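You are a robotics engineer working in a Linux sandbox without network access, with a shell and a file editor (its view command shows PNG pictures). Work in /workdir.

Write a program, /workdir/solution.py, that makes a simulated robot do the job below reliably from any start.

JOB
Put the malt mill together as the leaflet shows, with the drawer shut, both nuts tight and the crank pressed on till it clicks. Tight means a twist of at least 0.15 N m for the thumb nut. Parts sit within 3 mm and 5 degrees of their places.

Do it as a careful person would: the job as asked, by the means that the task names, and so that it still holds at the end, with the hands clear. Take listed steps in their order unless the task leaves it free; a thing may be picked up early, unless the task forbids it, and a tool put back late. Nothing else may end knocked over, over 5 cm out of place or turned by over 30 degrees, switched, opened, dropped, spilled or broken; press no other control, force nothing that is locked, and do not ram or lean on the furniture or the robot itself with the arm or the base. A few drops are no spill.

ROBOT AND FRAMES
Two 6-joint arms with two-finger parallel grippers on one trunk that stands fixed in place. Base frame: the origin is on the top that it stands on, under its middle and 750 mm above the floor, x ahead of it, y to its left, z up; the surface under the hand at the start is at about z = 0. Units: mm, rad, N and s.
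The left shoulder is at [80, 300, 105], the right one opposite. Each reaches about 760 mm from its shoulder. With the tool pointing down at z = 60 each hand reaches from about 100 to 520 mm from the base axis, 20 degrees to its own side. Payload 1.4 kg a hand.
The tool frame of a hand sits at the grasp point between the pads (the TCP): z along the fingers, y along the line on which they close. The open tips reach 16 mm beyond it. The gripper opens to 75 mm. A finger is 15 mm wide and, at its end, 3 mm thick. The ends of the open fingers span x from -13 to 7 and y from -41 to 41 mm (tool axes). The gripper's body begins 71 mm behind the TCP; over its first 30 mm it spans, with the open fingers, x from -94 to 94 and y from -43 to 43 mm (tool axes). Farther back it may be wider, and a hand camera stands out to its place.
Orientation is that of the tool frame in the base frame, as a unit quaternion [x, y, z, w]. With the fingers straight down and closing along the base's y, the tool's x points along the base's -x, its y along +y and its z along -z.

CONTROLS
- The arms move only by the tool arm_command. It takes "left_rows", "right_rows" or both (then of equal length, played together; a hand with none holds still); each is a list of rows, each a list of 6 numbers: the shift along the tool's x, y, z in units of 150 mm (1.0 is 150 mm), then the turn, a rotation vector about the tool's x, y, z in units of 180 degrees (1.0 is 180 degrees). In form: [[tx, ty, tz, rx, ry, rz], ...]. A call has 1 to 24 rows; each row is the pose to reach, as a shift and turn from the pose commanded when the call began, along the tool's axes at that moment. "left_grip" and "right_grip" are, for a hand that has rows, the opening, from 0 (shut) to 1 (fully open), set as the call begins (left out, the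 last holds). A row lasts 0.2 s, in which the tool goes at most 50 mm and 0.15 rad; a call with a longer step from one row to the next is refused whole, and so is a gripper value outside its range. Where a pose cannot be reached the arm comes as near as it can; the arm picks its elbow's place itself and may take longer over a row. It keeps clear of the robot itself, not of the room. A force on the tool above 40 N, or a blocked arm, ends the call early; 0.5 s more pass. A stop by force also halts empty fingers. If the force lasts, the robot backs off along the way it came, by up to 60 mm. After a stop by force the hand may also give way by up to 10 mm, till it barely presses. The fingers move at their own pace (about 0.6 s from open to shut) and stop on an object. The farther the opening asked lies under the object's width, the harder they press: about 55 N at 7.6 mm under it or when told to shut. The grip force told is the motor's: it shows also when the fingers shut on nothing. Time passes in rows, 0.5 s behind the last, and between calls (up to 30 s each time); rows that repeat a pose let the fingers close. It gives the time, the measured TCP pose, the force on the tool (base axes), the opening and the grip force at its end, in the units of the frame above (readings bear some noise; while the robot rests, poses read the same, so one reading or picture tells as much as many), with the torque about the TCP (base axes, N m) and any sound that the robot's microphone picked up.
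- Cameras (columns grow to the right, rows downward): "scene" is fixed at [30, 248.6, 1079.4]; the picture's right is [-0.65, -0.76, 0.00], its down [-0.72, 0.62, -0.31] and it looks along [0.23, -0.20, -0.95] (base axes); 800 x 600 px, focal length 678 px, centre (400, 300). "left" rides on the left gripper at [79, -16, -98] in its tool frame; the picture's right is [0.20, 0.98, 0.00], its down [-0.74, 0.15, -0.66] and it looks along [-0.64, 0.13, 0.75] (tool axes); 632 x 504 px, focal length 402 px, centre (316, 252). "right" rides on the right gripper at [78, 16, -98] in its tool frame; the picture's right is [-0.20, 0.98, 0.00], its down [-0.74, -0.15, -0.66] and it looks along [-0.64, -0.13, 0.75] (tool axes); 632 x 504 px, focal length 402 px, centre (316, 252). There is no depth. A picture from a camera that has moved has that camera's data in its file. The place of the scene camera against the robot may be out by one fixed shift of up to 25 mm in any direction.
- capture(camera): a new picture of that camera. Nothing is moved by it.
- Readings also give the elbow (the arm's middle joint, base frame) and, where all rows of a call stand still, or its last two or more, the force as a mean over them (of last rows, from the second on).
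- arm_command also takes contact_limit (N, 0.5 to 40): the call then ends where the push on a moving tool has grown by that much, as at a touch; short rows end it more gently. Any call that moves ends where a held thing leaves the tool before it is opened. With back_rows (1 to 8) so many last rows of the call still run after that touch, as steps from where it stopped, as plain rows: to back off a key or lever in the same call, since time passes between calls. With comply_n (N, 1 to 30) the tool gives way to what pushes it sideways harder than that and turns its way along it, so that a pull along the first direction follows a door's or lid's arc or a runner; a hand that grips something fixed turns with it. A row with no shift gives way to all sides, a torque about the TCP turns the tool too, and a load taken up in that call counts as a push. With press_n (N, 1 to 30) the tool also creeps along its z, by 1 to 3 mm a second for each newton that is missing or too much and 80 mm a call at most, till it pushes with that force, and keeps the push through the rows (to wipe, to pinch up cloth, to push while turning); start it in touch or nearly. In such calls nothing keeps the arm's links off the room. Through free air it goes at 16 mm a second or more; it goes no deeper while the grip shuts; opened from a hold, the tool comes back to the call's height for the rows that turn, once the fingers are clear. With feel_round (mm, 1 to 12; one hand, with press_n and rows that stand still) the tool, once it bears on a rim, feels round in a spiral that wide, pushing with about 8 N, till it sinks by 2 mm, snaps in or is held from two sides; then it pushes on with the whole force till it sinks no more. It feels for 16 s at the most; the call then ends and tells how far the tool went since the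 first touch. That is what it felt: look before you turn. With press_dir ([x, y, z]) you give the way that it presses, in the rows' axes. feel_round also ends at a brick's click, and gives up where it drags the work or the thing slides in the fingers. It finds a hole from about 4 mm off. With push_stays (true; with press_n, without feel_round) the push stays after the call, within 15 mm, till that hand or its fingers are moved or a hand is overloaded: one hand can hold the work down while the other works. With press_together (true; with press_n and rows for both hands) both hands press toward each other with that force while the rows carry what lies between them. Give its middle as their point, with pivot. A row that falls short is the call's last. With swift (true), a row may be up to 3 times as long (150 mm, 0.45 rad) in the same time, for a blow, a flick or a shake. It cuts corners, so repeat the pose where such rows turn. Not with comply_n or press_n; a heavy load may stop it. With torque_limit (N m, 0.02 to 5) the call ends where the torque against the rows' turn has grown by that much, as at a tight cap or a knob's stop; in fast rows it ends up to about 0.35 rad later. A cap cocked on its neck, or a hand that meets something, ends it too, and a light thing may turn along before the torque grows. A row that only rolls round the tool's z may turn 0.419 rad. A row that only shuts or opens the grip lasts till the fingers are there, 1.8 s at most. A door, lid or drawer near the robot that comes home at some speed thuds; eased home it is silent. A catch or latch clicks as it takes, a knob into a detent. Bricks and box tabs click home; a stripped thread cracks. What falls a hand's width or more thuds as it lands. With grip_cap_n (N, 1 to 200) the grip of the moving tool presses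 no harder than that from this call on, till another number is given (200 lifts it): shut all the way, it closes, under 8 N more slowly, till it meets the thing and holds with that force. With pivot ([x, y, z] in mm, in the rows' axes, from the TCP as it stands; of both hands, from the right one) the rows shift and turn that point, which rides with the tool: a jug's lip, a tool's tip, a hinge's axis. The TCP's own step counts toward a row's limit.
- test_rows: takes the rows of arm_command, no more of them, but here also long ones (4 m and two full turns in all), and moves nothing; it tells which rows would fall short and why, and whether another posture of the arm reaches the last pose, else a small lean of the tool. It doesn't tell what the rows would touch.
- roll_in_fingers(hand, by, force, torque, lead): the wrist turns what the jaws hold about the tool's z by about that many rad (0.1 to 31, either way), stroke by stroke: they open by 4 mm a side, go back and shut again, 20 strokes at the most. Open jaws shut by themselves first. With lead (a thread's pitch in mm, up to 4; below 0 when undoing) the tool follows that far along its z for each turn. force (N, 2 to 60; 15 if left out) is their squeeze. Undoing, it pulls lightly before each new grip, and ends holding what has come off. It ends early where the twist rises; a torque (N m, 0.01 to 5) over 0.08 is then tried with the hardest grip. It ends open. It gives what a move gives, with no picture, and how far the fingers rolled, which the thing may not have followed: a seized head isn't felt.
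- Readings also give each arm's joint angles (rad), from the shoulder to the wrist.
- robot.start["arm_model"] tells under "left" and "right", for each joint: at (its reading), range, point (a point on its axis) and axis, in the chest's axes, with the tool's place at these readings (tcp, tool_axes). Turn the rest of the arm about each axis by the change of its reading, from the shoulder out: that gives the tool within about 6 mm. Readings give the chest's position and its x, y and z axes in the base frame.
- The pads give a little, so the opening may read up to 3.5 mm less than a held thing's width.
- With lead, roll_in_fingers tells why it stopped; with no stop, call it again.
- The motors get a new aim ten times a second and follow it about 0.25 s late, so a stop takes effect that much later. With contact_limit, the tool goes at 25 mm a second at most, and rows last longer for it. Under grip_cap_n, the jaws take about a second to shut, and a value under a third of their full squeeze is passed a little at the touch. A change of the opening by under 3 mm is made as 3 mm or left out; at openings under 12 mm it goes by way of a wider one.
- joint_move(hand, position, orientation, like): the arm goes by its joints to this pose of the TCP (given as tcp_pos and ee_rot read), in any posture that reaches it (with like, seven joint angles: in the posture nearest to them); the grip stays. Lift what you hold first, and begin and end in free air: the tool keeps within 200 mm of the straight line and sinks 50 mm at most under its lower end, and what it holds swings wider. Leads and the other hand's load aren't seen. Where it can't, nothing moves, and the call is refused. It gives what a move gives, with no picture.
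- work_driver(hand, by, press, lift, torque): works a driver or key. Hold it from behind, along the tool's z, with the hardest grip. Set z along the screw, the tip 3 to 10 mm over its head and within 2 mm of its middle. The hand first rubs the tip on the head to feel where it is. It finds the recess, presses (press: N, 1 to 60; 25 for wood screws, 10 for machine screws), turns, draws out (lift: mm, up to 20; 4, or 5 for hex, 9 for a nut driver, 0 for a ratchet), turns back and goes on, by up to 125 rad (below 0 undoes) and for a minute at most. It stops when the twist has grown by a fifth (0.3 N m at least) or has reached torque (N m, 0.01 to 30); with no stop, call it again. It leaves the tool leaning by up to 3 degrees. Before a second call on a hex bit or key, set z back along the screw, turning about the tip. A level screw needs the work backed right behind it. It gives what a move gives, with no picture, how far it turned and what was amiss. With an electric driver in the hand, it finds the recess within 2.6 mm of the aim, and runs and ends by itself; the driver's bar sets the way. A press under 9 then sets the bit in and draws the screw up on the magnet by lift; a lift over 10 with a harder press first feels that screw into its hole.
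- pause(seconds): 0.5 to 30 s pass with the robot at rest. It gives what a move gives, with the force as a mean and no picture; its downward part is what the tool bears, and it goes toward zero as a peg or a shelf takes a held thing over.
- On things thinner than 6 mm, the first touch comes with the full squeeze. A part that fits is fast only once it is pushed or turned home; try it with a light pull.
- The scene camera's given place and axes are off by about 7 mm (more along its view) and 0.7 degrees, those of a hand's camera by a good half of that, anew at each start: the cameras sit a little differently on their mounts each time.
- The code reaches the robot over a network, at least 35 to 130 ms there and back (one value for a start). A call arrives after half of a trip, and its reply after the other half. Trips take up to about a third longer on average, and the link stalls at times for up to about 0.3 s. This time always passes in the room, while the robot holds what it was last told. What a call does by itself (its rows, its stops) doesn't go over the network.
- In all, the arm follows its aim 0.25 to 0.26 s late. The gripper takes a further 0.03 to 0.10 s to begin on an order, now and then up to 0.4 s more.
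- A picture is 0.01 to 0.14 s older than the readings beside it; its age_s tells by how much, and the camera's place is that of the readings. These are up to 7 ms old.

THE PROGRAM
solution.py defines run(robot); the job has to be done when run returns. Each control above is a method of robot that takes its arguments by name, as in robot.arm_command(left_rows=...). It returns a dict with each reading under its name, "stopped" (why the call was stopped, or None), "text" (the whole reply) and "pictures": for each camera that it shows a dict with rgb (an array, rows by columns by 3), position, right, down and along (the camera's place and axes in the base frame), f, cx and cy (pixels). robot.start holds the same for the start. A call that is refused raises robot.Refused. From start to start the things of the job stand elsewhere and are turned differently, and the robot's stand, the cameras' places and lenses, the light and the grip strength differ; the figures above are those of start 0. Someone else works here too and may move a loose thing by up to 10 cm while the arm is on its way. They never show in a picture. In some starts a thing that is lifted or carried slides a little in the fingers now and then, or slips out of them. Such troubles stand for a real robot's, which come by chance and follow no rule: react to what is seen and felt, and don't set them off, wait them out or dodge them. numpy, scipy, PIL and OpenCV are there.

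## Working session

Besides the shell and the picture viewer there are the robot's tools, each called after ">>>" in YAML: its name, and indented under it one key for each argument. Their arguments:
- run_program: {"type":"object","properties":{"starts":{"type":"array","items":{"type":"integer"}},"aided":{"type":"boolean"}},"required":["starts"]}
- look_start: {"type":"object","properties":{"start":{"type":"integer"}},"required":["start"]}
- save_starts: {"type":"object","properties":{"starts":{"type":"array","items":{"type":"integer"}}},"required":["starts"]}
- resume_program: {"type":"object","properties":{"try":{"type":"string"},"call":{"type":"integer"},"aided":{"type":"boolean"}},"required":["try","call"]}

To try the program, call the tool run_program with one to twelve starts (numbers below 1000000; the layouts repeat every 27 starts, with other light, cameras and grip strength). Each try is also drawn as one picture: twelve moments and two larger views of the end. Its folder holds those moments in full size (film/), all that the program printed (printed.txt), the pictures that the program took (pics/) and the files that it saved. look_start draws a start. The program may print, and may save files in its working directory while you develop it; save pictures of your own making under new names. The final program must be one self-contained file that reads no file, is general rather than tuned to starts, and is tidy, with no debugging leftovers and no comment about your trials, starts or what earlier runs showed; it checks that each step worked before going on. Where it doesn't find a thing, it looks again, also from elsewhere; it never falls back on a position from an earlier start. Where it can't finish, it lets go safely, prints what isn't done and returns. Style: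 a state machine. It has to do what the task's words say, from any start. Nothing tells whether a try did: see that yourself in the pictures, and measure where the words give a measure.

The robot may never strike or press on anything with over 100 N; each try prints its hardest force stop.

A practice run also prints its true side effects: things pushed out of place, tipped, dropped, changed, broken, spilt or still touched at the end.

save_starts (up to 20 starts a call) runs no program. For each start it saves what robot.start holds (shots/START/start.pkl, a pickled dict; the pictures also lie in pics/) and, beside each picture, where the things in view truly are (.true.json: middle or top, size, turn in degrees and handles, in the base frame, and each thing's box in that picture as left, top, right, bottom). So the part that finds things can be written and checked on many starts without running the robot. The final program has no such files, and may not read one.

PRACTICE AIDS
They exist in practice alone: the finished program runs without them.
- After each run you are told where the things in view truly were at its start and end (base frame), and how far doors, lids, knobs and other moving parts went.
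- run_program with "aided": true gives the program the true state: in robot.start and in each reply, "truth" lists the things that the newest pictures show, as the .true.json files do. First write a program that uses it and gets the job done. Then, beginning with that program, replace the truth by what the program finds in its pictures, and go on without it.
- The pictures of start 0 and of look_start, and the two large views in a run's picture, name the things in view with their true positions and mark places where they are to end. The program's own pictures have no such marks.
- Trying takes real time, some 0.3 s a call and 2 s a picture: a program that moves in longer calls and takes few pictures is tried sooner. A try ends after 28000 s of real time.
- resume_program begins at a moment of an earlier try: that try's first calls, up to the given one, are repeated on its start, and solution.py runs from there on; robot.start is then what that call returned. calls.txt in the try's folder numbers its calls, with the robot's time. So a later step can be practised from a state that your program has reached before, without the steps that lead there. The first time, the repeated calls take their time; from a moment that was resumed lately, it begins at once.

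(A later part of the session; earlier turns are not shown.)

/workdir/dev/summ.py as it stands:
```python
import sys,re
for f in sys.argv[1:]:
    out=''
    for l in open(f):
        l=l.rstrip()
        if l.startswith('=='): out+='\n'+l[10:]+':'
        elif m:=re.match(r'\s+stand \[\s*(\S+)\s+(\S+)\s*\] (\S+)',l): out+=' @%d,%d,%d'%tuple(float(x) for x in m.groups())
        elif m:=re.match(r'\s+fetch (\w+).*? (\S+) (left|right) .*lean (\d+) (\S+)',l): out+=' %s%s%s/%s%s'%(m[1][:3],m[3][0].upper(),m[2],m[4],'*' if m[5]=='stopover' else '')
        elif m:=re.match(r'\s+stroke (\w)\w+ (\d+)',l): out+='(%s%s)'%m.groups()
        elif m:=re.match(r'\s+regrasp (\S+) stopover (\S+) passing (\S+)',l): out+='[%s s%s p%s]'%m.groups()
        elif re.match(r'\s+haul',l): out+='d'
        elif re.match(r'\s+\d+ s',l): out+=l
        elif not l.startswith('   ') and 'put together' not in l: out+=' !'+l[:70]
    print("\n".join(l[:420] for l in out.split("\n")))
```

```bash
cd /workdir; cat src/60_world.py
```

```text
# ---------------------------------------------------------------------------------------- world

UNEXPLORED = Shape([box((100, 700), (-650, 650), (0, 70), PAPER), box((160, 700), (-220, 220), (0, 160), PAPER),
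                    box((250, 700), (-420, 420), (0, 160), PAPER),
                    hull([(x, y, z) for x, z in ((440, 0), (570, 275), (800, 275), (800, 0)) for y in (-420, 420)], PAPER)], step=100)
TABLE_SPOTS = np.array([(x, y, 20) for x in range(140, 541, 40) for y in range(-600, 601, 40)], float)
TABLE_LOW, TABLE_HIGH = (100, -600), (560, 600)
FLATNESS = np.diag([0, 0, 1 / 0.3, 1 / (0.05 * DEG), 1 / (0.05 * DEG), 0]) ** 2
GOOD_FIT, SURE_FIT = 0.3, 0.45
TRACE = None
SURPRISE = 40     # a match farther than this from the belief (chi squared) is taken for a false one
NUDGED, SLID, SLIPPED = spread(4, 5 * DEG), spread((4, 4, 0), (0, 0, 4 * DEG)), spread((3, 0.3, 3), np.array([2, 5, 2]) * DEG)
CREPT = spread((0.3, 4, 0.3), 0.3 * DEG)      # the shut drawer may creep out
PARKED = np.array([-0.25, -0.45, 1.45, 1.25, PI / 2, 0])
MODEL_DOUBT, VIEW_PLAY = spread(0.25, 0.15 * DEG), spread(1.2, 0.3 * DEG)
SIZE_DOUBT = 0.2  # how far a model's size may be off, which shows as an error in depth


class World:
    """The robot and all it knows of the things on the table."""

    def __init__(self, robot):
        self.robot, self.belief = robot, Belief()
        self.hands = [Hand(self, name) for name in SIDES]
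        self.things = []
        self.frame, self.leaflet = self.add("frame", FRAME), self.add("leaflet", LEAFLET)
        self.drawer, self.lid, self.hopper = self.add("drawer", DRAWER), self.add("lid", LID), self.add("hopper", HOPPER)
        self.boards = [self.add("roller board", ROLLER_BOARD), self.add("hopper board", HOPPER_BOARD)]
        self.rollers = [self.add("drive roller", DRIVE_ROLLER), self.add("short roller", SHORT_ROLLER)]
        self.crank = self.add("crank", CRANK)
        self.caps = [self.add(f"cap {k}", CAP) for k in (1, 2)]
        self.nuts = [self.add(f"nut {k}", NUT) for k in (1, 2)]
        self.standing, self.scenery, self.fitted = [self.frame, *self.boards], [self.leaflet, *self.boards], []
        self.explored, self.sounds, self.mirages, self.unknown = False, "", [], []

    def add(self, name, shape):
        self.things.append(Thing(self.belief, name, shape))
        return self.things[-1]

    def hear(self, reply):
        self.sounds += str(reply.get("heard", ""))
        for hand in self.hands:
            thing = hand.load
            if thing and hand.opening < 0.4 * hand.pinch.width:
                hand.load, hand.model.burden = None, 0
                thing.lose()
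                raise Slip(f"the {thing.name} slipped out of the fingers")

    def solids(self, but=None):
        return [(thing.shape, thing.pose) for thing in self.things if thing.known and thing is not but]

    @property
    def mill(self):
        """The frame and all that has been put on it."""
        return [thing for thing in self.things if thing.rides_on(self.frame)]

    def obstacles(self, ignore=()):
        known = [(thing.shape, thing.pose) for thing in self.things if thing.known and thing not in ignore]
        return known + [(shape, np.eye(4)) for shape in self.unknown]

    @contextlib.contextmanager
    def wary(self, space):
        """For a while, keeps the arms out of a space where things may be that have not been seen."""
        self.unknown = [space]
        try:
            yield
        finally:
            self.unknown = []

    def match(self, views, shape, guess, J, solids):
        """Fits a shape near the guess, whose doubt is that of J @ the belief's errors."""
        cov = shape.moves @ (self.belief.cov(J) + MODEL_DOUBT) @ shape.moves
        to_middle = adjoint(pose(-apply(guess, shape.middle)) @ guess)
        loose = to_middle @ cov @ to_middle.T
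        slack = np.sqrt(np.diag(loose) @ np.repeat([1, shape.radius ** 2 / 3], 3))
        starts = [guess]
        if slack > 2.5:
            starts += [*search(shape, guess[None], loose, views, 0.4 * slack, keep=1 + int(slack > 10)),
                       *guess @ exp(RANDOM.multivariate_normal(np.zeros(6), cov, 3 * int(slack > 5)))]
        depth = np.r_[apply(inv(guess), views[0].camera[:3, 3]) - shape.middle, 0, 0, 0] * SIZE_DOUBT / shape.radius
        fit = max((Fit(shape, start, guess, cov, views, solids, MODEL_DOUBT + np.outer(depth, depth)) for start in starts),
                  key=lambda fit: fit.quality)
        fit.slack, fit.off = slack, log(inv(guess) @ fit.pose)
        if fit.amount:
            off = log(inv(guess) @ fit.pose)
            if off @ np.linalg.solve(cov + np.linalg.inv(fit.information + np.linalg.inv(spread(100, 1))), off) > SURPRISE:
                fit.quality = 0
        return fit

    def take_in(self, fit, guess, J):
        self.belief.learn(J, fit.information, fit.pull + fit.information @ log(inv(guess) @ fit.pose))

    def measure(self, view, thing, least, shift=0):
        """Matches the thing to the view, where it is believed to be or else within `shift` (a covariance) of that.

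        A good match goes into the belief.  If it took the shift, the arms' calibration may be to blame as well.
        """
        view.hand.model.set_joints(view.q)
        view.place()
        J = thing.seen_from(view.hand.camera)[1]
        solids = self.solids(but=thing) + view.intruders
        fit = self.match([view], thing.shape, thing.pose, J, solids)
        if np.any(shift) and fit.quality < SURE_FIT:
            before = self.belief.P.copy()
            thing.doubt(shift)
            for hand in self.hands:
                hand.model.doubt()
            wider = self.match([view], thing.shape, thing.pose, J, solids)
            if wider.quality > max(fit.quality + 0.1, least) and wider.amount > 8 + 0.55 * thing.shape.radius:
                fit = wider
            else:
                self.belief.P = before
        fit.good = fit.amount > 12 and fit.quality > least * np.clip(0.4 + 4.7 / fit.amount ** 0.5, 0.7, 1)
        thing.denied = fit.amount > 30 and fit.quality < 0.1
        if fit.good:
            self.take_in(fit, thing.pose, J)
            view.place()
        if TRACE: TRACE(view, thing, fit)
        return fit

    def look(self, hand, *things, afar=False):
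        """Takes a picture and measures the things in it, which may have been nudged; returns those that were made out."""
        view = hand.snap()
        view.intruders = [(gripper(round(hand.other.opening)), hand.other.pose)]
        return [thing for thing in things
                if self.measure(view, thing, *((SURE_FIT, 9 * self.nudge(thing)) if afar else (GOOD_FIT, self.nudge(thing)))).good]

    def nudge(self, thing):
        """How the thing may have moved unnoticed, as a covariance."""
        if isinstance(thing.parent, ArmModel):
            return adjoint(inv(thing.local)) @ SLIPPED @ adjoint(inv(thing.local)).T
        if thing is self.drawer and thing in self.fitted:
            return CREPT
        return SLID if thing in self.standing else 0 * NUDGED if thing in self.fitted else NUDGED

    def candidates(self, thing, views, low, high, loose=None):
        """The best fits of a thing that lies loose between the table's points `low` and `high`."""
        shape, step, solids = thing.shape, 3 + 0.16 * thing.shape.radius, self.solids(but=thing)
        places = np.array(list(itertools.product(*(np.arange(a, b + step, step) for a, b in zip(low, high)), [0 if thing in self.standing else 7])))
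        places = places[np.abs(places[:, 1]) < TABLE_HIGH[1] + 20 - 0.6 * shape.radius]
        for view in views:      # the boards' holders look like a nut, but bear other parts
            view.overlook([(other, T) for other, T in solids if shape is NUT or other.materials[0] != BOARD])
        seeds = []
        ups = shape.ups if self.explored else shape.ups[:1]
        for up in ups:
            rests = shape.resting(up, 1.3 * step)
            hearts = places + apply(rests[0], shape.pieces[0].mean(0))
            hints = pooled([view.colour_scores(shape.materials[0], hearts, step / 2, shape.radius) for view in views])
            chosen = np.argsort(-hints)[:min(2000, 20000 // len(rests) // len(ups))]
            seeds.append((pose(places[chosen, None]) @ rests).reshape(-1, 4, 4))
        seeds, fits = np.concatenate(seeds), []
        if loose is None:
            lift, tip = (2, 0.01) if thing in self.standing else (8, min(0.2, 14 / shape.radius))
            loose = spread((step, step, lift), (tip, tip, step / shape.radius))

        def try_out(starts):
            fits.extend(rough_fit(shape, T, views, solids) for T in starts if not sunk(shape, T, solids))
            fits.sort(key=lambda fit: -self.credit(thing, fit))

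        def near(poses):
            return norm(apply(seeds, shape.middle)[:, None, :2] - apply(poses, shape.middle)[:, :2]).min(1) < 10 + 0.55 * shape.radius

        if thing.last_pose is not None:
            try_out([thing.last_pose, search(shape, thing.last_pose[None], loose / 4, views, 0.2 * step)[0]])
        if shape.spin is X and self.boards[0].known:
            try_out(search(shape, T[None], loose / 4, views, 0.2 * step)[0] for T in self.boards[0].pose @ CRADLES)
        fresh = np.ones(len(seeds), bool)
        for _ in range(3):
            peaks = search(shape, seeds[fresh], loose, views, 0.55 * step, keep=5)
            try_out(peaks)
            fresh &= ~near(peaks)
            if fresh.sum() < 50 or fits and self.credit(thing, fits[0]) > SURE_FIT:
                break
        if fits and len(ups) > 1 and near(fits[0].pose[None]).any():
            try_out(search(shape, seeds[near(fits[0].pose[None])], loose, views, 0.4 * step, keep=4))
        if fits and shape.spin is None:
            bulk = apply(fits[0].pose, shape.spots.mean(0))
            try_out(search(shape, T[None], loose / 4, views, 0.2 * step)[0] for T in pose(bulk) @ QUARTER_TURNS[1:] @ pose(-bulk) @ fits[0].pose)
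        if self.explored:
            try_out([self.laid_flat(shape, fit.pose) for fit in fits[:3]])
        return fits

    def laid_flat(self, shape, T):
        """T, tipped onto the nearest side that the shape can lie on, and set on the ground."""
        T = levelled(T @ pose(shape.middle), max(shape.ups, key=lambda up: T[2, :3] @ up)) @ pose(-shape.middle)
        corners = apply(T, shape.corners)
        return pose((self.ground(corners) - corners[:, 2]).max() * Z) @ T

    def credit(self, thing, fit):
        """A fit's merit, less if it is sunk in the ground, and for each time that such a thing was looked for there in vain."""
        shape, corners = thing.shape, apply(fit.pose, thing.shape.corners)
        depth = (self.ground(corners) - corners[:, 2]).max() * self.explored
        misses = sum(len(distinct(shape, np.array([T, fit.pose]), 8 + 0.1 * shape.radius, 2)) < 2 for kind, T in self.mirages if kind is shape)
        return fit.merit / (1 + (max(depth, 0) / (6 + shape.radius / 12)) ** 4) * 0.75 ** misses

    def beyond_boards(self, points):
        """How far each point is outside the nearest board's edge."""
        return np.min([(np.abs(apply(inv(board.pose), points))[:, :2] - board.shape.high[:2]).max(1) for board in self.boards if board.known]
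                      + [np.full(len(points), np.inf)], 0)

    def ground(self, points):
        return BOARD_TOP * (self.beyond_boards(points) < 0)

    def miss(self, thing):
        """The thing has not been made out where it was believed to be; unless a look from afar shows it, it is lost."""
        thing.confirmed = not thing.confirmed and self.confirm(thing)
        if not thing.confirmed:
            self.mirages.append((thing.shape, thing.pose))
            thing.lose()
        raise Setback(f"the {thing.name} is not where it was")

    def confirm(self, thing):
        """Looks at a thing from afar, allowing for a small move.  Returns whether it was clearly made out."""
        sights, spot = [], thing.middle
        for hand in 2 * sorted((hand for hand in self.hands if not hand.load), key=lambda hand: -hand.side * spot[1]):
            if not hand.other.load:
                self.park(hand.other)
            if self.observe(hand, [thing], spot, away_from=sights, afar=True):
                return True
            sights.append(unit(spot - hand.camera.pose[:3, 3]))
        return False

    def adopt(self, thing, fit):
        """Takes the fit as the thing's pose, which is then only as sure as the camera that saw it best."""
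        view = fit.views[0]
        view.hand.model.set_joints(view.q)
        thing.put(inv(view.camera) @ fit.pose, spread(1.5, 1.5 / thing.shape.radius), view.hand.camera)
        self.leave(thing)
        view.hand.model.set_joints(view.hand.q)

    def leave(self, thing):
        """From now on the thing stays where it is on the table; if it is one that stands flat, that is a measurement."""
        before = self.belief.P
        for _ in range(3 if thing in self.standing else 0):
            self.belief.P = before.copy()
            flat = levelled(pose((0, 0, -thing.pose[2, 3])) @ thing.pose)
            self.belief.learn(thing.jacobian(), FLATNESS, FLATNESS @ log(inv(thing.pose) @ flat))
        thing.attach(None)

    def find(self, thing, views, low=TABLE_LOW, high=TABLE_HIGH, least=0.35):
        """Searches the views for a thing, between the table's points `low` and `high`.  Returns whether it was found."""
        thing.put(None, 0)
        if thing in self.rollers and not self.rollers[0].known:
            self.find_rollers(views, low, high, 0.75 * least)
        else:
            self.find_one(thing, views, low, high, least * (0.4 if thing in self.scenery else 1))
        return thing.known

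    def find_one(self, thing, views, low, high, least):
        fits = self.candidates(thing, views, low, high)
        if TRACE: dev_found(self, thing, fits)
        if fits and thing.last_pose is None:
            thing.last_pose = fits[0].pose
        if fits and self.credit(thing, fits[0]) > least:
            self.adopt(thing, fits[0])

    def find_rollers(self, views, low, high, least):
        """The short roller's model fits both; the drive roller is the one on which the long end is seen."""
        drive, short = self.rollers
        lost = [roller for roller in self.rollers if not roller.known]
        drive.shape = SHORT_ROLLER
        for roller in lost:
            self.find_one(roller, views, low, high, least)
        bodies, solids = [roller.pose for roller in lost if drive.known and short.known], self.solids()
        drive.shape = DRIVE_ROLLER
        for roller in lost:
            roller.lose()
        ends = [(Fit(LONG_END, T, T, spread(1, 0.3 * DEG), views, solids, VIEW_PLAY).merit, k, T) for k, body in enumerate(bodies) for T in body @ HALF_TURN]
        merit, k, T = max(ends, key=lambda option: option[0], default=(0, None, None))
        if TRACE: print('   ends', np.round([end[0] for end in ends], 2).tolist())
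        if merit > 0.7 * least:
            for roller, body in zip(lost, (T, bodies[k - 1])):
                self.adopt(roller, rough_fit(roller.shape, body, views, self.solids()))

    def share_seen(self, view, thing):
        return view.unhidden(apply(thing.pose, thing.shape.spots[::8]), view.blockers([])).mean()

    def calibrate(self, views, things, rounds):
        """Measures the things in all views, the clearest matches first; each round is (least share in sight, least quality)."""
        done = []
        for share, least in rounds:
            for view, thing in itertools.product(views, things):
                if thing.known and (view, thing) not in done and self.share_seen(view, thing) > share:
                    if self.measure(view, thing, least).good:
                        done.append((view, thing))
        for view in views:
            view.place()
        for hand in self.hands:
            hand.model.set_joints(hand.q)
        return done

    def first_sight(self, views):
        """Finds the frame while the arms are still far from calibrated, in whichever single view shows it best."""
        middle = TABLE_SPOTS[np.abs(TABLE_SPOTS[:, 1]) < 250] + 80 * Z
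        best = sorted(views, key=lambda view: -np.maximum(view.colour_scores(GREEN, middle, 6, FRAME.radius), 0).sum())[:4]
        fits = [fit for view in best for fit in self.candidates(self.frame, [view], (200, -260), (500, 260), spread(20, (0.06, 0.06, 0.15)))]
        fit = max(fits, key=lambda fit: fit.merit * min(fit.amount, 200), default=None)
        if fit and fit.quality > 0.35:
            self.adopt(self.frame, fit)
        return self.frame.known

    def face_frame(self, views):
        """The frame looks much the same from behind; this settles which side is its front."""
        front, back = (rough_fit(FRAME, T, views, self.solids(but=self.frame)) for T in self.frame.pose @ HALF_TURN)
        if back.quality > front.quality:
            self.frame.relabel(HALF_TURN[1])
        return abs(back.quality - front.quality)

    def learn_mount(self, views):
        """The open fingers, the same in all of a camera's pictures, show how it sits."""
        hand = views[0].hand
        J = -adjoint(hand.camera.local) @ np.eye(len(self.belief.P))[hand.camera.at]
        fit = self.match([View(hand, view.rgb, hand.q, None) for view in views], OPEN_FINGERS, hand.pose, J, [])
        if fit.quality > GOOD_FIT / 2:
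            self.take_in(fit, hand.pose, J)
        return fit

    def rise(self, hand):
        """Lifts the fingertips straight up from where they start, leaning the tool only as far as the reach asks."""
        start = hand.pose
        lean = unit(np.cross(start[:3, 3] - LINK_ENDS[0] * (1, hand.side, 1), Z))
        postures = []
        for height in np.linspace(start[2, 3], 230, 8)[1:]:
            tools = pose(np.r_[start[:2, 3], height], np.multiply.outer(np.arange(0, 60) * DEG, lean)) @ pose(-start[:3, 3]) @ start
            q = hand.model.solve(tools)
            postures.append(q[np.argmax(joint_room(q) > 0.08)])
        hand.follow(postures, 0.6)

    def tour(self, hand, spots, count, earlier=(), distances=(250, 480)):
        """Takes `count` pictures that, with the earlier ones, show the spots several times, from near and from above."""
        def worth_of(cameras):
            sight = spots - cameras[..., None, :3, 3]
            return np.clip(-400 * sight[..., 2] / norm(sight) ** 2, 0, 1) ** 2

        wanted, stops = np.ones(len(spots)), []
        for view in earlier:
            wanted *= 1 - 0.7 * worth_of(view.camera) * view.unhidden(spots, view.blockers(self.solids()))
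        q = hand.viewpoints(RANDOM.choice(spots, 200, p=wanted / wanted.sum()), distances, 50 * DEG, 500)
        worth = worth_of(hand.model.tool(q) @ hand.camera.local) * hand.shows(q, spots, self.solids())
        for _ in range(count if len(q) else 0):
            best = np.argmax(worth @ wanted)
            stops.append(q[best])
            wanted *= 1 - 0.7 * worth[best]
            worth *= np.minimum(norm(q - q[best]), 1)[:, None]
        views = []
        while stops:
            with contextlib.suppress(NoWay):
                hand.travel(stops.pop(np.argmin(norm(np.array(stops) - hand.q))))
                views.append(hand.snap())
        return views

    def relocate(self, thing):
        """Searches for a thing round where it was last, then farther and farther off."""
        thing.lose()
        last = pose(300 * X) if thing.last_pose is None else thing.last_pose
        views, height = [], np.ptp(thing.shape.corners[:, 2]) + 45
        for reach, count, least in ((130, 3, 0.35), (260, 4, 0.33), (1200, 8, 0.25)):
            spots = TABLE_SPOTS[norm(TABLE_SPOTS[:, :2] - last[:2, 3]) < reach + thing.shape.radius / 2]
            fresh = []
            for hand in self.hands:
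                own = spots[spots[:, 1] * hand.side > -130]
                if not hand.load and len(own) > 0.5 * len(spots):
                    with self.wary(Shape([box((100, 650), (-650, 650), (0, height), PAPER)], step=100)):
                        self.park(hand.other)
                        hand.grip(FULL_OPENING)
                        fresh += self.tour(hand, own, count, views + fresh, (200 + thing.shape.radius, 330 + thing.shape.radius))
            if self.drawer in self.fitted:
                self.drawer.doubt(CREPT)
            self.calibrate(fresh, self.standing + [self.drawer] * (self.drawer in self.fitted), [(0.2, 0.35)])
            views += fresh
            if fresh and self.find(thing, views, spots[:, :2].min(0) - 20, spots[:, :2].max(0) + 20, least):
                if thing is self.frame and last[:3, 0] @ thing.pose[:3, 0] < 0:      # it looks much the same from behind
                    thing.relabel(HALF_TURN[1])
                return
        raise Setback(f"the {thing.name} is not found")

    def observe(self, hand, things, spot, avoid=(), away_from=(), afar=False):
        """Brings the free hand's camera to where it sees the spot best, across the given lines of sight, and measures the things.

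        `avoid` are postures that the other arm is about to take.  From `afar` it takes in a whole thing, and allows for more of a move.
        """
        hand.grip(FULL_OPENING)
        q = hand.viewpoints([spot], np.array([150, 330]) + afar * things[0].shape.radius, (50 if afar else 70) * DEG, 600)
        avoid = np.array([hand.other.q, *avoid])
        if not len(q):
            return []
        theirs, radii = hand.other.balls(avoid)
        theirs, radii = theirs[:, radii > 8].reshape(1, -1, 3), np.tile(radii[radii > 8], len(avoid))
        mine, my_radii = hand.balls(q)
        q = q[ball_gap(mine[:, ::3], my_radii[::3], theirs, radii) > 50]
        if not len(q):
            return []
        solids = self.solids() + [(gripper(round(hand.other.opening)), hand.other.pose)]
        sight = spot - (hand.model.tool(q) @ hand.camera.local)[:, :3, 3]
        worth = np.min([norm(np.cross(unit(sight), line)) for line in away_from] + [np.ones(len(q))], 0) / norm(sight)
        for thing in things:
            points = apply(thing.pose, thing.shape.spots + 1.5 * thing.shape.spot_faces)
            nearest = np.argsort(norm(points - spot))
            worth *= np.sqrt(hand.shows(q, points[nearest[:120:4]], solids).mean(1) * hand.shows(q, points[nearest[::16]], solids).mean(1))
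        worth *= np.exp(-0.1 * norm(q - hand.q))
        for best in np.argsort(-worth)[:3]:
            with contextlib.suppress(NoWay):
                hand.travel(q[best])
                return self.look(hand, *things, afar=afar)
        return []

    def park(self, hand):
        if norm(hand.q - PARKED) > 0.1:
            hand.travel(PARKED)


def sunk(shape, T, solids):
    """Whether a shape at T would be deep in the table or in one of the solids."""
    points = apply(T, shape.spots[::4] - shape.spot_faces[::4])
    inside = np.any([other.heights(apply(inv(at), points)).min(1) < 0 for other, at in solids], 0)
    return np.mean(inside | (points[:, 2] < -4)) > 0.35


def rough_fit(shape, T, views, solids):
    return Fit(shape, T, T, spread(3, 3 / shape.radius), views, solids, VIEW_PLAY)
```

```bash
cd /workdir; cat src/50_motion.py; cat src/dev_hooks.py | head -110
```

```text
# --------------------------------------------------------------------------------------- motion

FAR = 40          # clearances beyond this are not worked out
FREE = 10         # the clearance kept in free air
BODY_SPARE = 16   # the robot keeps its hands, as it reads them, this far from its body
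JOINT_SPARE = 0.03
JOINT_STEPS = np.array([45, 45, 35, 25, 20, 12])      # a way is checked so many times for each rad of a joint


class Hand:
    """One arm with its gripper and camera."""

    def __init__(self, world, name):
        self.world, self.name, self.side = world, name, SIDES[name]
        self.model = ArmModel(world.belief, self.side, np.zeros(6))
        self.take_readings(world.robot.start)
        self.told_mount = inv(self.told_pose) @ told_camera(world.robot.start["pictures"][name])
        self.camera = Thing(world.belief, name + " camera", None, self.model, self.told_mount, spread((2.7, 2.7, 5), 0.3 * DEG))
        self.lens = Lens(world.robot.start["pictures"][name])
        self.load, self.pinch, self.aim, self.spring, self.stopped = None, None, self.q, np.zeros(6), None

    @property
    def pose(self):
        return self.model.pose

    @property
    def other(self):
        return next(hand for hand in self.world.hands if hand is not self)

    @property
    def lag(self):
        """How far the TCP trails its aim."""
        return (links(self.side, self.q + self.spring)[-1] - links(self.side, self.q)[-1])[:3, 3]

    def take_readings(self, reply):
        self.told_pose = links(self.side, np.delete(reply[self.name + "_joint angles"], 2))[-1]
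        self.told_pose[:3, 3] = reply[self.name + "_tcp_pos"]
        self.q = joints_for(self.side, self.told_pose)
        self.model.set_joints(self.q)
        self.opening = reply[self.name + "_gripper_width"]
        self.force = np.array(reply.get(self.name + "_mean force", reply[self.name + "_contact_force"]))
        self.torque = np.array(reply[self.name + "_ft_torque"])

    # ---- what is in the way

    def balls(self, q, opening=None):
        """Centres and radii of balls that cover the arm."""
        chain = self.model.links(q)
        hand = roomy_balls(self.side, self.opening if opening is None else opening)
        arm = np.stack([apply(chain[link], np.array(point)) for link, point, _ in ARM_BALLS], -2)
        radii = np.r_[hand[:, 3], [radius + 5 for _, _, radius in ARM_BALLS]]
        return np.concatenate([apply(chain[-1], hand[:, :3]), arm], -2), radii

    def clearance(self, q, opening=None, ignore=(), extra=()):
        """The least gap between the arm, at each of the postures q, and anything else."""
        centres, radii = self.balls(q, opening)
        solids = self.world.obstacles(ignore=[*ignore, self.load]) + list(extra)
        room = least_gap(centres, radii, solids)
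        outer, upper = slice(0, -len(ARM_BALLS)), slice(-len(ARM_BALLS), 5 - len(ARM_BALLS))
        big = radii > 8
        as_read = apply(pose(1000 * Z) @ links(self.side, q)[-1] @ inv(self.model.tool(q)), centres[:, outer])
        room = np.minimum(room, least_gap(as_read, radii[outer] + BODY_SPARE, [(FIXTURES, pose(1000 * Z))]))
        room = np.minimum(room, ball_gap(centres[:, outer][:, big[outer]], radii[outer][big[outer]], centres[:, upper], radii[upper]))
        if self.other not in ignore:
            theirs, their_radii = self.other.balls(self.other.q[None])
            mine, those = big | (np.arange(len(radii)) % 7 == 0), (their_radii > 8) | (np.arange(len(their_radii)) % 7 == 0)
            room = np.minimum(room, ball_gap(centres[:, mine], radii[mine], theirs[:, those], their_radii[those]) - 25)
        return room

    def load_clearance(self, q, ignore=()):
        if not self.load:
            return np.full(len(q), FAR)
        points = apply(self.model.tool(q) @ self.load.local, self.load.shape.skin)
        solids = self.world.obstacles(ignore=[*ignore, self.load]) + [(FIXTURES, np.eye(4))]
        theirs, their_radii = self.other.balls(self.other.q[None])
        room = ball_gap(points[:, ::9], 0, theirs[:, their_radii > 8], their_radii[their_radii > 8])
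        return np.minimum(room, least_gap(points, np.zeros(points.shape[1]), solids))

    def room(self, q):
        return np.minimum(self.clearance(q), self.load_clearance(q))

    def shifted(self, q, shift):
        """A posture near q that has the TCP about that far off."""
        nudges = np.eye(6)[:3] * 0.01
        slope = (links(self.side, q + nudges)[-1] - links(self.side, q)[-1])[:, :3, 3]
        return q + np.linalg.solve(slope @ slope.T + 0.1 * np.eye(3), slope @ shift) @ nudges

    def route(self, goal):
        """Postures that lead to `goal` through free air."""
        ends = np.array([self.q, goal])
        end_room = np.minimum(self.room(ends) - 2.5, FREE)

        def clear(q):
            return self.room(q) >= np.minimum(FREE, (end_room + 40 * norm(q[:, None] - ends)).min(1))

        def free(a, b):
            steps = np.linspace(a, b, int(np.abs(b - a) @ JOINT_STEPS) + 2)
            return all(clear(steps[k::3]).all() for k in range(min(3, len(steps))))

        if free(*ends):
            return [goal]
        rest, way = self.low_way(goal, clear, free) or self.any_way(goal, free), []
        while len(rest) > 1:
            rest = rest[next((j for j in range(len(rest) - 1, 1, -1) if free(rest[0], rest[j])), 1):]
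            way.append(rest[0])
        return way

    def low_way(self, goal, clear, free):
        """The best way, short and with the load kept low, through a lattice of postures above and beside the straight way."""
        cells = np.array(list(itertools.product(range(8), range(9), (0, -1, 1, -2, 2))))
        straight = np.linspace(self.q, goal, 8)
        outs = unit((links(self.side, straight)[-1][:, :3, 3] - LINK_ENDS[0] * (1, self.side, 1)) * (1, 1, 0))
        axes = np.array([[self.shifted(q, 25 * Z) - q, self.shifted(q, 45 * out) - q] for q, out in zip(straight, outs)])
        q = straight[cells[:, 0]] + (cells[:, 1:, None] * axes[cells[:, 0]]).sum(1)
        inner = cells[:, 1:].any(1)
        q[inner] = np.clip(q[inner], JOINT_LOW + JOINT_SPARE, JOINT_HIGH - JOINT_SPARE)
        tolls = 1 + (apply(self.model.tool(q) @ self.load.local, self.load.shape.corners)[..., 2].min(1) / 100 if self.load else 0 * q[:, 0])
        nodes = clear(q)
        joined = (np.abs(cells[:, None] - cells).max(2) == 1) & nodes & nodes[:, None]
        costs = np.where(joined, (norm((q[:, None] - q) * JOINT_STEPS) + 0.01) * np.outer(tolls, tolls), 0)
        passable = functools.cache(lambda a, b: free(q[a], q[b]))
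        for _ in range(40):
            before = dijkstra(costs, indices=0, return_predecessors=True)[1]
            path = [len(cells) * 7 // 8]
            while before[path[0]] >= 0:
                path.insert(0, before[path[0]])
            blocked = [edge for edge in itertools.pairwise(path) if not passable(*edge)]
            if not blocked:
                return None if path[0] else list(q[path])
            costs[tuple(np.transpose(blocked))] = 0

    def any_way(self, goal, free):
        """A way found by growing two random trees towards each other."""
        start = self.q
        trees = [[(start, None)], [(goal, None)]]
        for k in range(500):
            tree, other = trees[k % 2], trees[1 - k % 2]
            if k % 8 < 2:
                near = tree[-1]
                aim = self.shifted(near[0], 30 * Z)
            else:
                aim = start + (goal - start) * RANDOM.uniform() + (0, -0.25, -0.1, -0.1, 0, 0) + RANDOM.normal(size=6) * (0.15 + k / 500)
                near = min(tree, key=lambda node: norm(node[0] - aim))
                aim = near[0] + (aim - near[0]) * min(1, RANDOM.uniform(0.1, 0.8) / norm(aim - near[0]))
            aim = np.clip(aim, JOINT_LOW + JOINT_SPARE, JOINT_HIGH - JOINT_SPARE)
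            if not free(near[0], aim):
                continue
            tree.append((aim, near))
            meet = min(other, key=lambda node: norm(node[0] - aim))
            if free(aim, meet[0]):
                halves = [[], []]
                for half, node in zip(halves, (tree[-1], meet) if k % 2 == 0 else (meet, tree[-1])):
                    while node:
                        half.append(node[0])
                        node = node[1]
                return halves[0][::-1] + halves[1]
        raise NoWay(f"the {self.name} arm finds no free way")

    # ---- moving

    def play(self, postures, springs=None, opening=None, **options):
        """Sends the postures as rows.  Returns whether they ran without a stop.

        The soft joints trail `self.aim`: by some sag, and by `self.spring`, which has built up since it was last
        set to nought.  Each posture is aimed beyond by as much, or else by the sag and its own one of the `springs`.
        """
        aims, sag = postures + (self.spring if springs is None else springs), self.aim - self.q - self.spring
        for part in np.split(aims, range(24, len(aims), 24)):
            rows = log(inv(links(self.side, self.aim)[-1]) @ links(self.side, part + sag)[-1])
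            options[self.name + "_rows"] = (rows / np.repeat([150, PI], 3)).tolist()
            if opening is not None:
                options[self.name + "_grip"] = float(np.clip(opening / FULL_OPENING, 0, 1))
            try:
                reply = self.world.robot.arm_command(**options)
            except self.world.robot.Refused as refusal:
                raise Setback(f"a move was refused: {refusal}")
            for hand in self.world.hands:
                hand.take_readings(reply)
            self.aim, self.spring, self.stopped = part[-1] + sag, part[-1] - self.q, reply["stopped"]
            halted = [hand for hand in self.world.hands if self.stopped or f"{hand.name} hand out of reach" in reply["text"]]
            for hand in halted:      # the robot has taken its aim back to where the arm is
                hand.aim, hand.spring = hand.q, np.zeros(6)
            self.world.hear(reply)
            if self in halted:
                break
        return not self.stopped

    def follow(self, postures, pace=1.0, **options):
        """Moves through the postures, easing in and out; at pace 1 the tool goes 35 mm a row."""
        dense = np.vstack([np.linspace(a, b, int(norm(b - a) * 100) + 2) for a, b in itertools.pairwise([self.q, *postures])])
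        tools = links(self.side, dense)[-1]
        far, turn = gap(tools[:-1], tools[1:])
        gone = np.r_[0, np.cumsum(np.maximum(far / 35, turn / 0.11) / pace)]
        rows = int(gone[-1] * 1.15 + 1.7)
        shares = np.arange(1, rows + 1) / rows
        marks = gone[-1] * (shares - 0.14 * np.sin(2 * PI * shares) / (2 * PI))
        return self.play(np.stack([np.interp(marks, gone, column) for column in dense.T], -1), **options)

    def exert(self, tools, force, torque=np.zeros(3)):
        """Moves through the true poses `tools`, after changing the push that it feels to this force and torque."""
        q, now = self.model.solve(tools), self.q
        if joint_room(q).min() < -0.03:
            raise Setback(f"the {self.name} arm cannot reach along its line")
        self.spring = sprung(self.side, now, -self.force, -self.torque)
        springs = sprung(self.side, q, force, torque)
        extra = int(np.abs(springs[0] - self.spring).max() / 0.03)
        return self.play(np.vstack([np.tile(now, (extra, 1)), q]), np.vstack([np.linspace(self.spring, springs[0], extra + 1)[1:], springs]))

    def bear(self, force, point):
        """Adds this force, as if applied at the point, to its push."""
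        q, more = self.q, sprung(self.side, self.q, force, np.cross(point - self.pose[:3, 3], force) / 1000)
        return self.play(np.tile(q, (3, 1)), self.spring + np.outer([0.5, 1, 1], more))

    def relax(self, share=1.0):
        """Takes back this share of the push that it has built up."""
        springs = np.linspace(self.spring, (1 - share) * self.spring, int(np.abs(self.spring).max() / 0.03) + 2)[1:]
        self.play(np.tile(self.q, (len(springs), 1)), springs)

    def travel(self, goal):
        """Goes through free air to the posture `goal`."""
        if joint_room(goal) < -0.01:
            raise Setback(f"the {self.name} arm cannot reach where it is to go")
        for attempt in range(3):
            self.spring = np.zeros(6)
            if TRACE and not self.load and np.abs(self.aim - self.q).max() > 1.5 * DEG: print('    sag', self.world.robot.calls, (self.aim - self.q) / DEG)
            if not self.load and np.abs(self.aim - self.q).max() > 2.5 * DEG:      # more than an empty arm sags
                self.aim = self.q
            done = self.follow(self.route(goal), 0.75 if self.load else 1.0)
            if TRACE: dev_travel(self, goal)
            if done and np.abs(self.q - goal).max() < (5 if attempt else 3) * DEG:
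                return
            if not done and "left the tool" not in self.stopped:
                break
        raise Setback(f"the {self.name} arm was held up on its way")

    def line(self, target, speed=15, **options):
        """Takes the tool straight to the true pose `target`, at `speed` mm a row."""
        far, turn = gap(self.pose, target)
        postures = self.model.solve(between(self.pose, target, np.linspace(0, 1, int(far / 5 + turn / 0.03) + 2)[1:]))
        if joint_room(postures).min() < -0.01:
            raise Setback(f"the {self.name} arm cannot reach along its line")
        return self.follow(postures, speed / 35, **options)

    def withdraw(self, tool, distance):
        """Draws the fingers straight back from the pose `tool`; what the arm cannot do of that, it goes up instead."""
        postures = self.model.solve(tool @ back(np.linspace(0, distance, 9)[1:]))
        postures = [self.q, *postures[np.cumprod(joint_room(postures) > -0.01) > 0]]
        self.follow([*postures, self.shifted(postures[-1], distance * (9 - len(postures)) / 8 * Z)], 0.25)

    def settle(self, target, within=0.4, tries=4):
        """Corrects for the joints' lag till the tool rests at `target`."""
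        for _ in range(tries):
            far, turn = gap(self.pose, target)
            if far + 40 * turn < within or not self.line(target):
                break

    def grip(self, opening, force=200):
        for _ in range(3):
            if abs(opening - self.opening) < 1.5 or self.play(np.tile(self.q, (2, 1)), opening=opening, grip_cap_n=force):
                break

    # ---- looking

    def snap(self):
        picture = self.world.robot.capture(camera=self.name)["pictures"][self.name]
        self.q = joints_for(self.side, told_camera(picture) @ inv(self.told_mount))
        self.model.set_joints(self.q)
        return View(self, picture["rgb"], self.q, self.opening)

    def viewpoints(self, targets, distances, flattest, count):
        """Up to `count` free postures from which the camera looks at one of the targets."""
        n = 25 * count
        down = np.arccos(RANDOM.uniform(np.cos(flattest), 1, n))
        sight = apply(about(Z, RANDOM.uniform(0, 2 * PI, n)) @ about(Y, down), -Z)
        across = unit(np.cross(sight, RANDOM.normal(size=(n, 3))))
        eye = RANDOM.choice(targets, n) - sight * RANDOM.uniform(*distances, (n, 1))
        cameras = from_axes(across, np.cross(sight, across), sight, eye) @ about(X, RANDOM.uniform(-20, -8, n) * DEG)
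        q = self.model.solve(cameras @ inv(self.camera.local))
        q = q[(joint_room(q) > 0.1) & (np.abs(q[:, 4] - PI / 2) < 1.2)][:count]
        return q[self.room(q) > FREE + 8] if len(q) else q

    def shows(self, q, points, solids):
        """For each posture and point, whether the camera would see the point."""
        cameras = self.model.tool(q) @ self.camera.local
        free = self.lens.free_of([(gripper(round(self.opening)), inv(self.camera.local))])
        shown = self.lens.read(free, self.lens.pixels(apply(inv(cameras), points)))
        for row, eye in zip(shown, cameras[:, :3, 3]):
            for shape, T in solids:
                near = np.nonzero(row & (norm(np.cross(unit(points - eye), apply(T, shape.middle) - eye)) < shape.radius))[0]
                if len(near):
                    row[near] = ~shape.hides(apply(inv(T), eye), apply(inv(T), points[near]))
        return shown


def least_gap(centres, radii, solids):
    """For each row of balls, the least gap to the table and to the solids, given as (shape, pose)."""
    room = np.minimum((centres[..., 2] - radii).min(-1), FAR)
    low, high = centres.min(1) - radii.max(), centres.max(1) + radii.max()
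    for shape, T in solids:
        corners = apply(T, shape.corners)
        rows = np.nonzero(((low < corners.max(0) + FAR) & (high > corners.min(0) - FAR)).all(1))[0]
        local = apply(inv(T), centres[rows])
        beyond = np.maximum(shape.low - local, local - shape.high).max(-1) - radii
        row, ball = np.nonzero(beyond < room[rows, None])
        if len(row):
            np.minimum.at(room, rows[row], shape.heights(local[row, ball]).min(1) - radii[ball])
    return room


def ball_gap(centres, radii, others, other_radii):
    square = (centres ** 2).sum(-1)[..., None] + (others ** 2).sum(-1)[:, None] - 2 * centres @ np.swapaxes(others, 1, 2)
    return (np.sqrt(np.maximum(square, 0)) - np.reshape(radii, (-1, 1)) - other_radii).min((1, 2))


# ======================================================================= development only
import os, pickle, sys, time, glob
np.set_printoptions(precision=1, suppress=True, linewidth=190)
class Spy:
    """Counts calls, keeps truth and a light log."""
    def __init__(s, robot):
        s.robot, s.start, s.Refused, s.calls, s.log, s.last, s.now = robot, robot.start, robot.Refused, 0, [], robot.start, []
        s.note(robot.start)
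    def note(s, r):
        if r.get('truth'): s.now = r['truth']
    def __getattr__(s, name):
        if name.startswith('__') or name in ('robot', 'now'): raise AttributeError(name)
        def call(**kw):
            r = getattr(s.robot, name)(**kw); s.calls += 1; s.note(r)
            if name not in ('test_rows', 'capture'):
                s.last = r
                extra = {a: b for a, b in r.items() if a not in s.start and not any(w in a for w in ('joints allow', 'mean force', 'stops so far', 'stopped in', 'truth'))}
                if r['stopped'] or extra: print('  !', s.calls, str(r['stopped'])[:150], str(extra)[:260])
            return r
        return call
def dev_names(w):
    return {**{id(t): ('thing', i) for i, t in enumerate(w.things)}, **{id(h.model): ('model', i) for i, h in enumerate(w.hands)}}
class DevPickler(pickle.Pickler):
    def persistent_id(s, o):
        if isinstance(o, Spy): return 'spy'
        if isinstance(o, type) and globals().get(o.__name__) is o and o.__module__ == World.__module__: return 'class:' + o.__name__
        if isinstance(o, Shape): return 'shape:' + next((k for k, v in globals().items() if v is o), '')
        if isinstance(o, Pinch): return next('pinch:%d:%d' % (i, j) for i, l in enumerate(PINCHES.values()) for j, p in enumerate(l) if p is o)
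        if isinstance(o, (View, Fit, Poke)): return 'none'
def dev_load(path, spy):
    for n in ('feed_nut', 'press_crank', 'start_nut'):
        if not hasattr(Job, n): setattr(Job, n, lambda s: 0)
    class U(pickle.Unpickler):
        def persistent_load(s, k):
            a = k.split(':')
            if a[0] == 'pinch': return list(PINCHES.values())[int(a[1])][int(a[2])]
            return spy if k == 'spy' else None if k == 'none' else globals().get(a[1])
    calls, w = U(open(path, 'rb')).load(); spy.calls = calls
    w.views = []; w.sounds = ''
    for t in w.things + [h.camera for h in w.hands]: t.__dict__.setdefault('last_pose', None); t.__dict__.setdefault('confirmed', False)
    for h in w.hands: h.model.__dict__.setdefault('burden', 0)
    for h in w.hands: h.__dict__.pop('lag', 0)
    return w
def checkpoint(w, label):
    r = w.robot.pause(seconds=0.5); [h.take_readings(r) for h in w.hands]
    DevPickler(open('ck_%d_%.2f.pkl' % (w.robot.calls, r['t']), 'wb')).dump((w.robot.calls, w))
    print('== CK', label, 'call', w.robot.calls, 't %.0f real %.0f' % (r['t'], time.time() - T0))
def dev_world(robot, kind):
    spy = Spy(robot)
    if robot.start['t'] < 1: return kind(spy), False
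    found = []
    for f in glob.glob('/workdir/runs/*/ck_*.pkl'):
        if abs(float(f.split('_')[-1][:-4]) - robot.start['t']) < 1.5:
            w = dev_load(f, spy); found.append((sum(norm(h.told_pose[:3, 3] - robot.start[h.name + '_tcp_pos']) for h in w.hands), -os.path.getmtime(f), f))
    f = min(found)[2]; w = dev_load(f, spy); [h.take_readings(robot.start) for h in w.hands]; print('resumed', f, round(min(found)[0], 1)); return w, True
T0 = time.time(); VERBOSE = False
def dev_draw(view, solids, name, scale=2):
    im = cv2.resize(np.ascontiguousarray(view.rgb[:, :, ::-1]), None, fx=scale, fy=scale, interpolation=cv2.INTER_CUBIC)
    for k, (sh, T) in enumerate(solids):
        I = sh.seen_edges(apply(inv(T), view.camera[:3, 3])); I = I[view.unhidden(apply(T, sh.edges[I]), view.blockers(solids[:k] + solids[k + 1:] + view.intruders))]
        for p in (view.lens.pixels(apply(inv(view.camera) @ T, sh.edges[I])) + .5) * scale: cv2.circle(im, (int(p[0]), int(p[1])), 1, (0, 0, 255), -1)
    cv2.imwrite(name, im)
def dev_trace(view, thing, fit):
    w = view.hand.world
    if not w.explored: return
    if not fit.good or fit.quality < .4 or norm(fit.off[:3]) > 2.5 or norm(fit.off[3:]) > 1.5 * DEG: print('    see', w.robot.calls, view.hand.name[0], thing.name, 'q %.2f a %d slack %.1f' % (fit.quality, fit.amount, fit.slack), fit.off * np.repeat([1, 57.3], 3), '' if fit.good else 'BAD')
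    dev_draw(view, w.solids(), 'v%03d.jpg' % w.robot.calls)
    pickle.dump(dict(rgb=view.rgb, camera=view.camera, tool=view.tool, f=view.lens.f, opening=view.opening, things={t.name: t.pose for t in w.things if t.known}), open('v%03d.pkl' % w.robot.calls, 'wb'))
TRACE = dev_trace
def tr(r, n): return [(t['centre'], t['yaw'], t['tilt']) for t in r.now if n in t['name']]
def err(t, home): return log(inv(home) @ t.local) * np.repeat([1, 57.3], 3)
def lean(T): return round(np.degrees(np.arccos(-T[2, 2])))
def dev_state(w):
    sys.stdout = LOG
    if w.state.__name__ in CK and not isinstance(w.robot.robot, FAKES): checkpoint(w, w.state.__name__ + ' ' + w.task.label)
CK = ('fetch', 'stand_frame', 'feed', 'fasten'); FAKES = ()
def run(robot):
    w, resumed = dev_world(robot, Job)
    if resumed: dev_renew(w)
    w.run()
def dev_renew(w):
    """New task table for an old checkpoint."""
    old, k, state, move, stood = w.tasks, w.tasks.index(w.task), w.state.__name__, w.move, w.stood_for and w.tasks.index(w.stood_for)
    w.tasks = w.list_tasks(); w.task = w.tasks[k]; w.stood_for = None if stood is None else w.tasks[stood]
    for a, b in zip(old, w.tasks): b.part, b.done, b.parts, b.fed, b.fast = a.part, a.done, a.parts, a.fed, getattr(a, 'fast', a.done)
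    w.mirages = [m for m in w.mirages if np.ndim(m[1]) == 2]; w.misses = 0; w.state = getattr(w, state); w.sounds = ''; w.fitted = [t.part for t in w.tasks if t.done]
def dev_truth(w, thing):
    if not DEEP: return ''
    w.robot.capture(camera='scene'); t = [t for t in w.robot.now if 'frame' in t['name']][0]
    return 'true %s %s %s est %s %.1f' % (t['centre'], t['yaw'], t['tilt'], thing.pose[:2, 3], log(thing.pose)[5] / DEG)
DEEP = False
def dev_found(w, thing, fits):
    thing.merits = [round(float(f.merit), 2) for f in fits[:3]]
    if not DEEP is None: print('   find', thing.name, thing.merits, *([apply(fits[0].pose, thing.shape.middle).round(), fits[0].pose[2, :3], round(fits[0].amount)] if fits else []))
def dev_travel(hand, goal):
    far, turn = gap(hand.pose, hand.model.tool(goal))
    if far > 10 or turn > 2.5 * DEG: print('    travel off', hand.world.robot.calls, hand.name, '%.0f mm %.1f' % (far, turn / DEG), (hand.model.q - goal) / DEG, goal / DEG)
class Log:
    def __init__(s): s.f, s.out = None, sys.stdout
    def write(s, t):
        s.f = s.f or open('log.txt', 'a'); s.f.write(t); s.f.flush()
        if t.startswith(('the ', 'a ', 'The', 'Not', 'Traceback')): s.out.write(t[:110] + '\n')
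    def flush(s): pass
LOG = Log()
```

```bash
cd /workdir/dev; export OMP_NUM_THREADS=1 OPENBLAS_NUM_THREADS=1; (timeout 200 python3 -u sim.py "[9]" > s3.txt 2>&1 &) ; timeout 200 python3 -u sim.py "[14]" > s4.txt 2>&1; grep -v "drag lag" s3.txt | cut -c1-170 | tail -45; python3 summ.py s4.txt | head -30; cat pl.py | head -60
```

```text
== layout 9
   stand [161. -16.] 93.99999999999999 from [421.  24.] 174.0
   haul right 1.2 [-53.2   4.9  96.3] 38 65 70
   haul right 0.5 [-53.2 -11.   97.9] 8 6 6
   fetch drawer 1.2 left [ 15.8 -54.2  46.9] lean 15 55.0
    carry drawer 4 z 44 62 8 len 341/265 0.7s
      left 19.6 [ 0.  -0.   0.4  0.  -0.  -0. ] F [0 0 0]
      left 9.6 [ 0.  -0.   0.4 -0.  -0.  -0. ] F [0 0 0]
      left -0.0 [ 0.  -0.   0.4 -0.  -0.   0. ] F [0 0 0]
   check 1 2 [0. 0. 0. 0. 0. 0.]
   stand [193.3  -5.9] -13.664927438435486 from [163.3 -15.9] 96.3350725615646
   haul right 1.4 [-53.2 -13.   97.9] 7 25 41
   haul left 0.4 [53.2 14.1 97.7] 15 16 16
   fetch drive roller 1.1 right [-0.  0. 11.] lean 0 0.0
    carry drive roller 2 z 49 156 152 len 354/328 0.3s
   check 1 2 [-0.  0.  0.  0.  0.  0.]
   fetch short roller 2.7 left [-0.   5.5  9.5] lean 30 0.0
    carry short roller 3 z 49 172 152 len 334/295 0.8s
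   check 1 2 [0. 0. 0. 0. 0. 0.]
   fetch cap 1 1.7 right [ 0.  -8.6 18.6] lean 15 3.0
    carry cap 1 3 z 43 169 154 len 310/281 0.8s
   check 1 2 [-0. -0.  0.  0.  0.  0.]
   fetch cap 2 2.0 right [ 0. -7. 18.] lean 23 3.0
    carry cap 2 2 z 43 177 154 len 332/294 0.4s
   check 1 2 [0. 0. 0. 0. 0. 0.]

14: @150,13,73d draL1.5/15 @200,-17,-17d driR1.1/0 shoL2.8/31 capR1.6/15 capR1.8/15 nutR2.2/23(l90) nutR1.5/15(r135) craR2.8/22 hopL1.8/45 lidL1.6/38   54 s
from lay import *
from fake import Fake
from solution import *
import solution
def world(i,kind=None):
    w=(kind or Worker)(Fake(i)); w.explored=True
    for t in layout(i):
        th=[u for u in w.things if u.shape is SH[t['name']] and not u.known]
        if not th: continue
        T=tpose(t)
        if th[0].shape in (CAP,NUT) and t['tilt']>60:
            T=pose(t['centre'])@about(Z,t['yaw']*DEG)@about(Y,-t['tilt']*DEG)@pose(-th[0].shape.middle)
        th[0].put(T,spread(.3,.003))
    for h in w.hands: h.model.set_joints(np.array([-0.25,-0.45,1.45,1.25,PI/2,0]))
    return w
def seats(w):
    f=w.frame; spins=about(X,np.arange(-2,3)*PI/12); home=pose((0,-9.7,8.3)); A=np.arange(-12,12)*PI/12
    return [(w.drawer,Seat(f,home,(0,-122,0),[45,55,65,75],detours=inv(home)@drawer_at_mouth(4,-6,4,1)),pose((0,-9.7,7.4))),
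     (w.rollers[0],Seat(f,pose((0,-SLOT_Y,AXLE_Z))@spins,(0,0,46),[0,6,11,15,18,21]),pose((0,-SLOT_Y,AXLE_Z))),
     (w.rollers[1],Seat(f,pose((0,SLOT_Y,AXLE_Z))@HALF_TURN[:,None]@spins,(0,0,46),[0,6,11,15,18,21]),pose((0,SLOT_Y,AXLE_Z))),
     *[(c,Seat(f,pose((x,0,CHEEK_TOP))@HALF_TURN,(0,0,26),[0,3,6]),pose((x,0,CHEEK_TOP))) for c,x in zip(w.caps,(-STUD_X,STUD_X))],
     *[(c,Seat(f,pose((x,0,152.2))@about(Z,A),(0,0,19),[8],detours=about(Z,[-SWEEP,SWEEP])),pose((x,0,152.2))) for c,x in zip(w.nuts,(-STUD_X,STUD_X))],
     (w.crank,Seat(f,pose((92.3,-SLOT_Y,AXLE_Z))@about(X,A),(20,0,0),[4],abs(A)),pose((92.3,-SLOT_Y,AXLE_Z))),
     (w.hopper,Seat(f,pose((0,0,LEDGE_Z))@HALF_TURN,(0,0,82),[0,5]),pose((0,0,LEDGE_Z))),
     (w.lid,Seat(f,pose((0,0,229.1))@QUARTER_TURNS,(0,0,15)),pose((0,0,229.1)))]
ln=lambda T:np.degrees(np.arccos(np.clip(-T[2,2],-1,1)))
def pokes(w):
    f=w.frame; out=''
    for t,seat in ((w.drawer,Seat(f,pose((0,-9.7,7.4)),(0,-55,0))),(w.crank,Seat(f,pose((92.3,-SLOT_Y,AXLE_Z)),(6,0,0)))):
        m=plan(w.hands,t,seat.along(seat.poses[0],seat.length),seat,POKES); out+=' %s%4.1f'%(m.hand.name[0],m.cost) if m.hand else ' -----'
    return out
if __name__=='__main__':
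  i=int(sys.argv[1]); print('             ',*['%-5s'%n for n in 'draw drive short cap- cap+ nut- nut+ crank hopp lid pdraw pcran'.split()])
  for x,y in eval(sys.argv[2]):
   for yaw in eval(sys.argv[3]):
    w=world(i); t0=time.time()
    w.frame.put(pose((x,y,0),(0,0,yaw*DEG)),0); out=''
    for t,seat,end in seats(w):
        if t.known:
            m=plan(w.hands,t,t.pose,seat)
            out+=' %s%4.1f'%(m.hand.name[0],m.cost) if m.hand and m.cost<99 else ' -----'
            if t is w.crank and m.hand: ca=' (%d)'%np.degrees(log(m.home)[3])
            elif t is w.crank: ca=''
        t.put(end,0,w.frame)
        if t is w.crank: pk=pokes(w)
    print('%3d %4d %4d'%(x,y,yaw),out+pk+ca,'%.0fs'%(time.time()-t0),flush=True)
```

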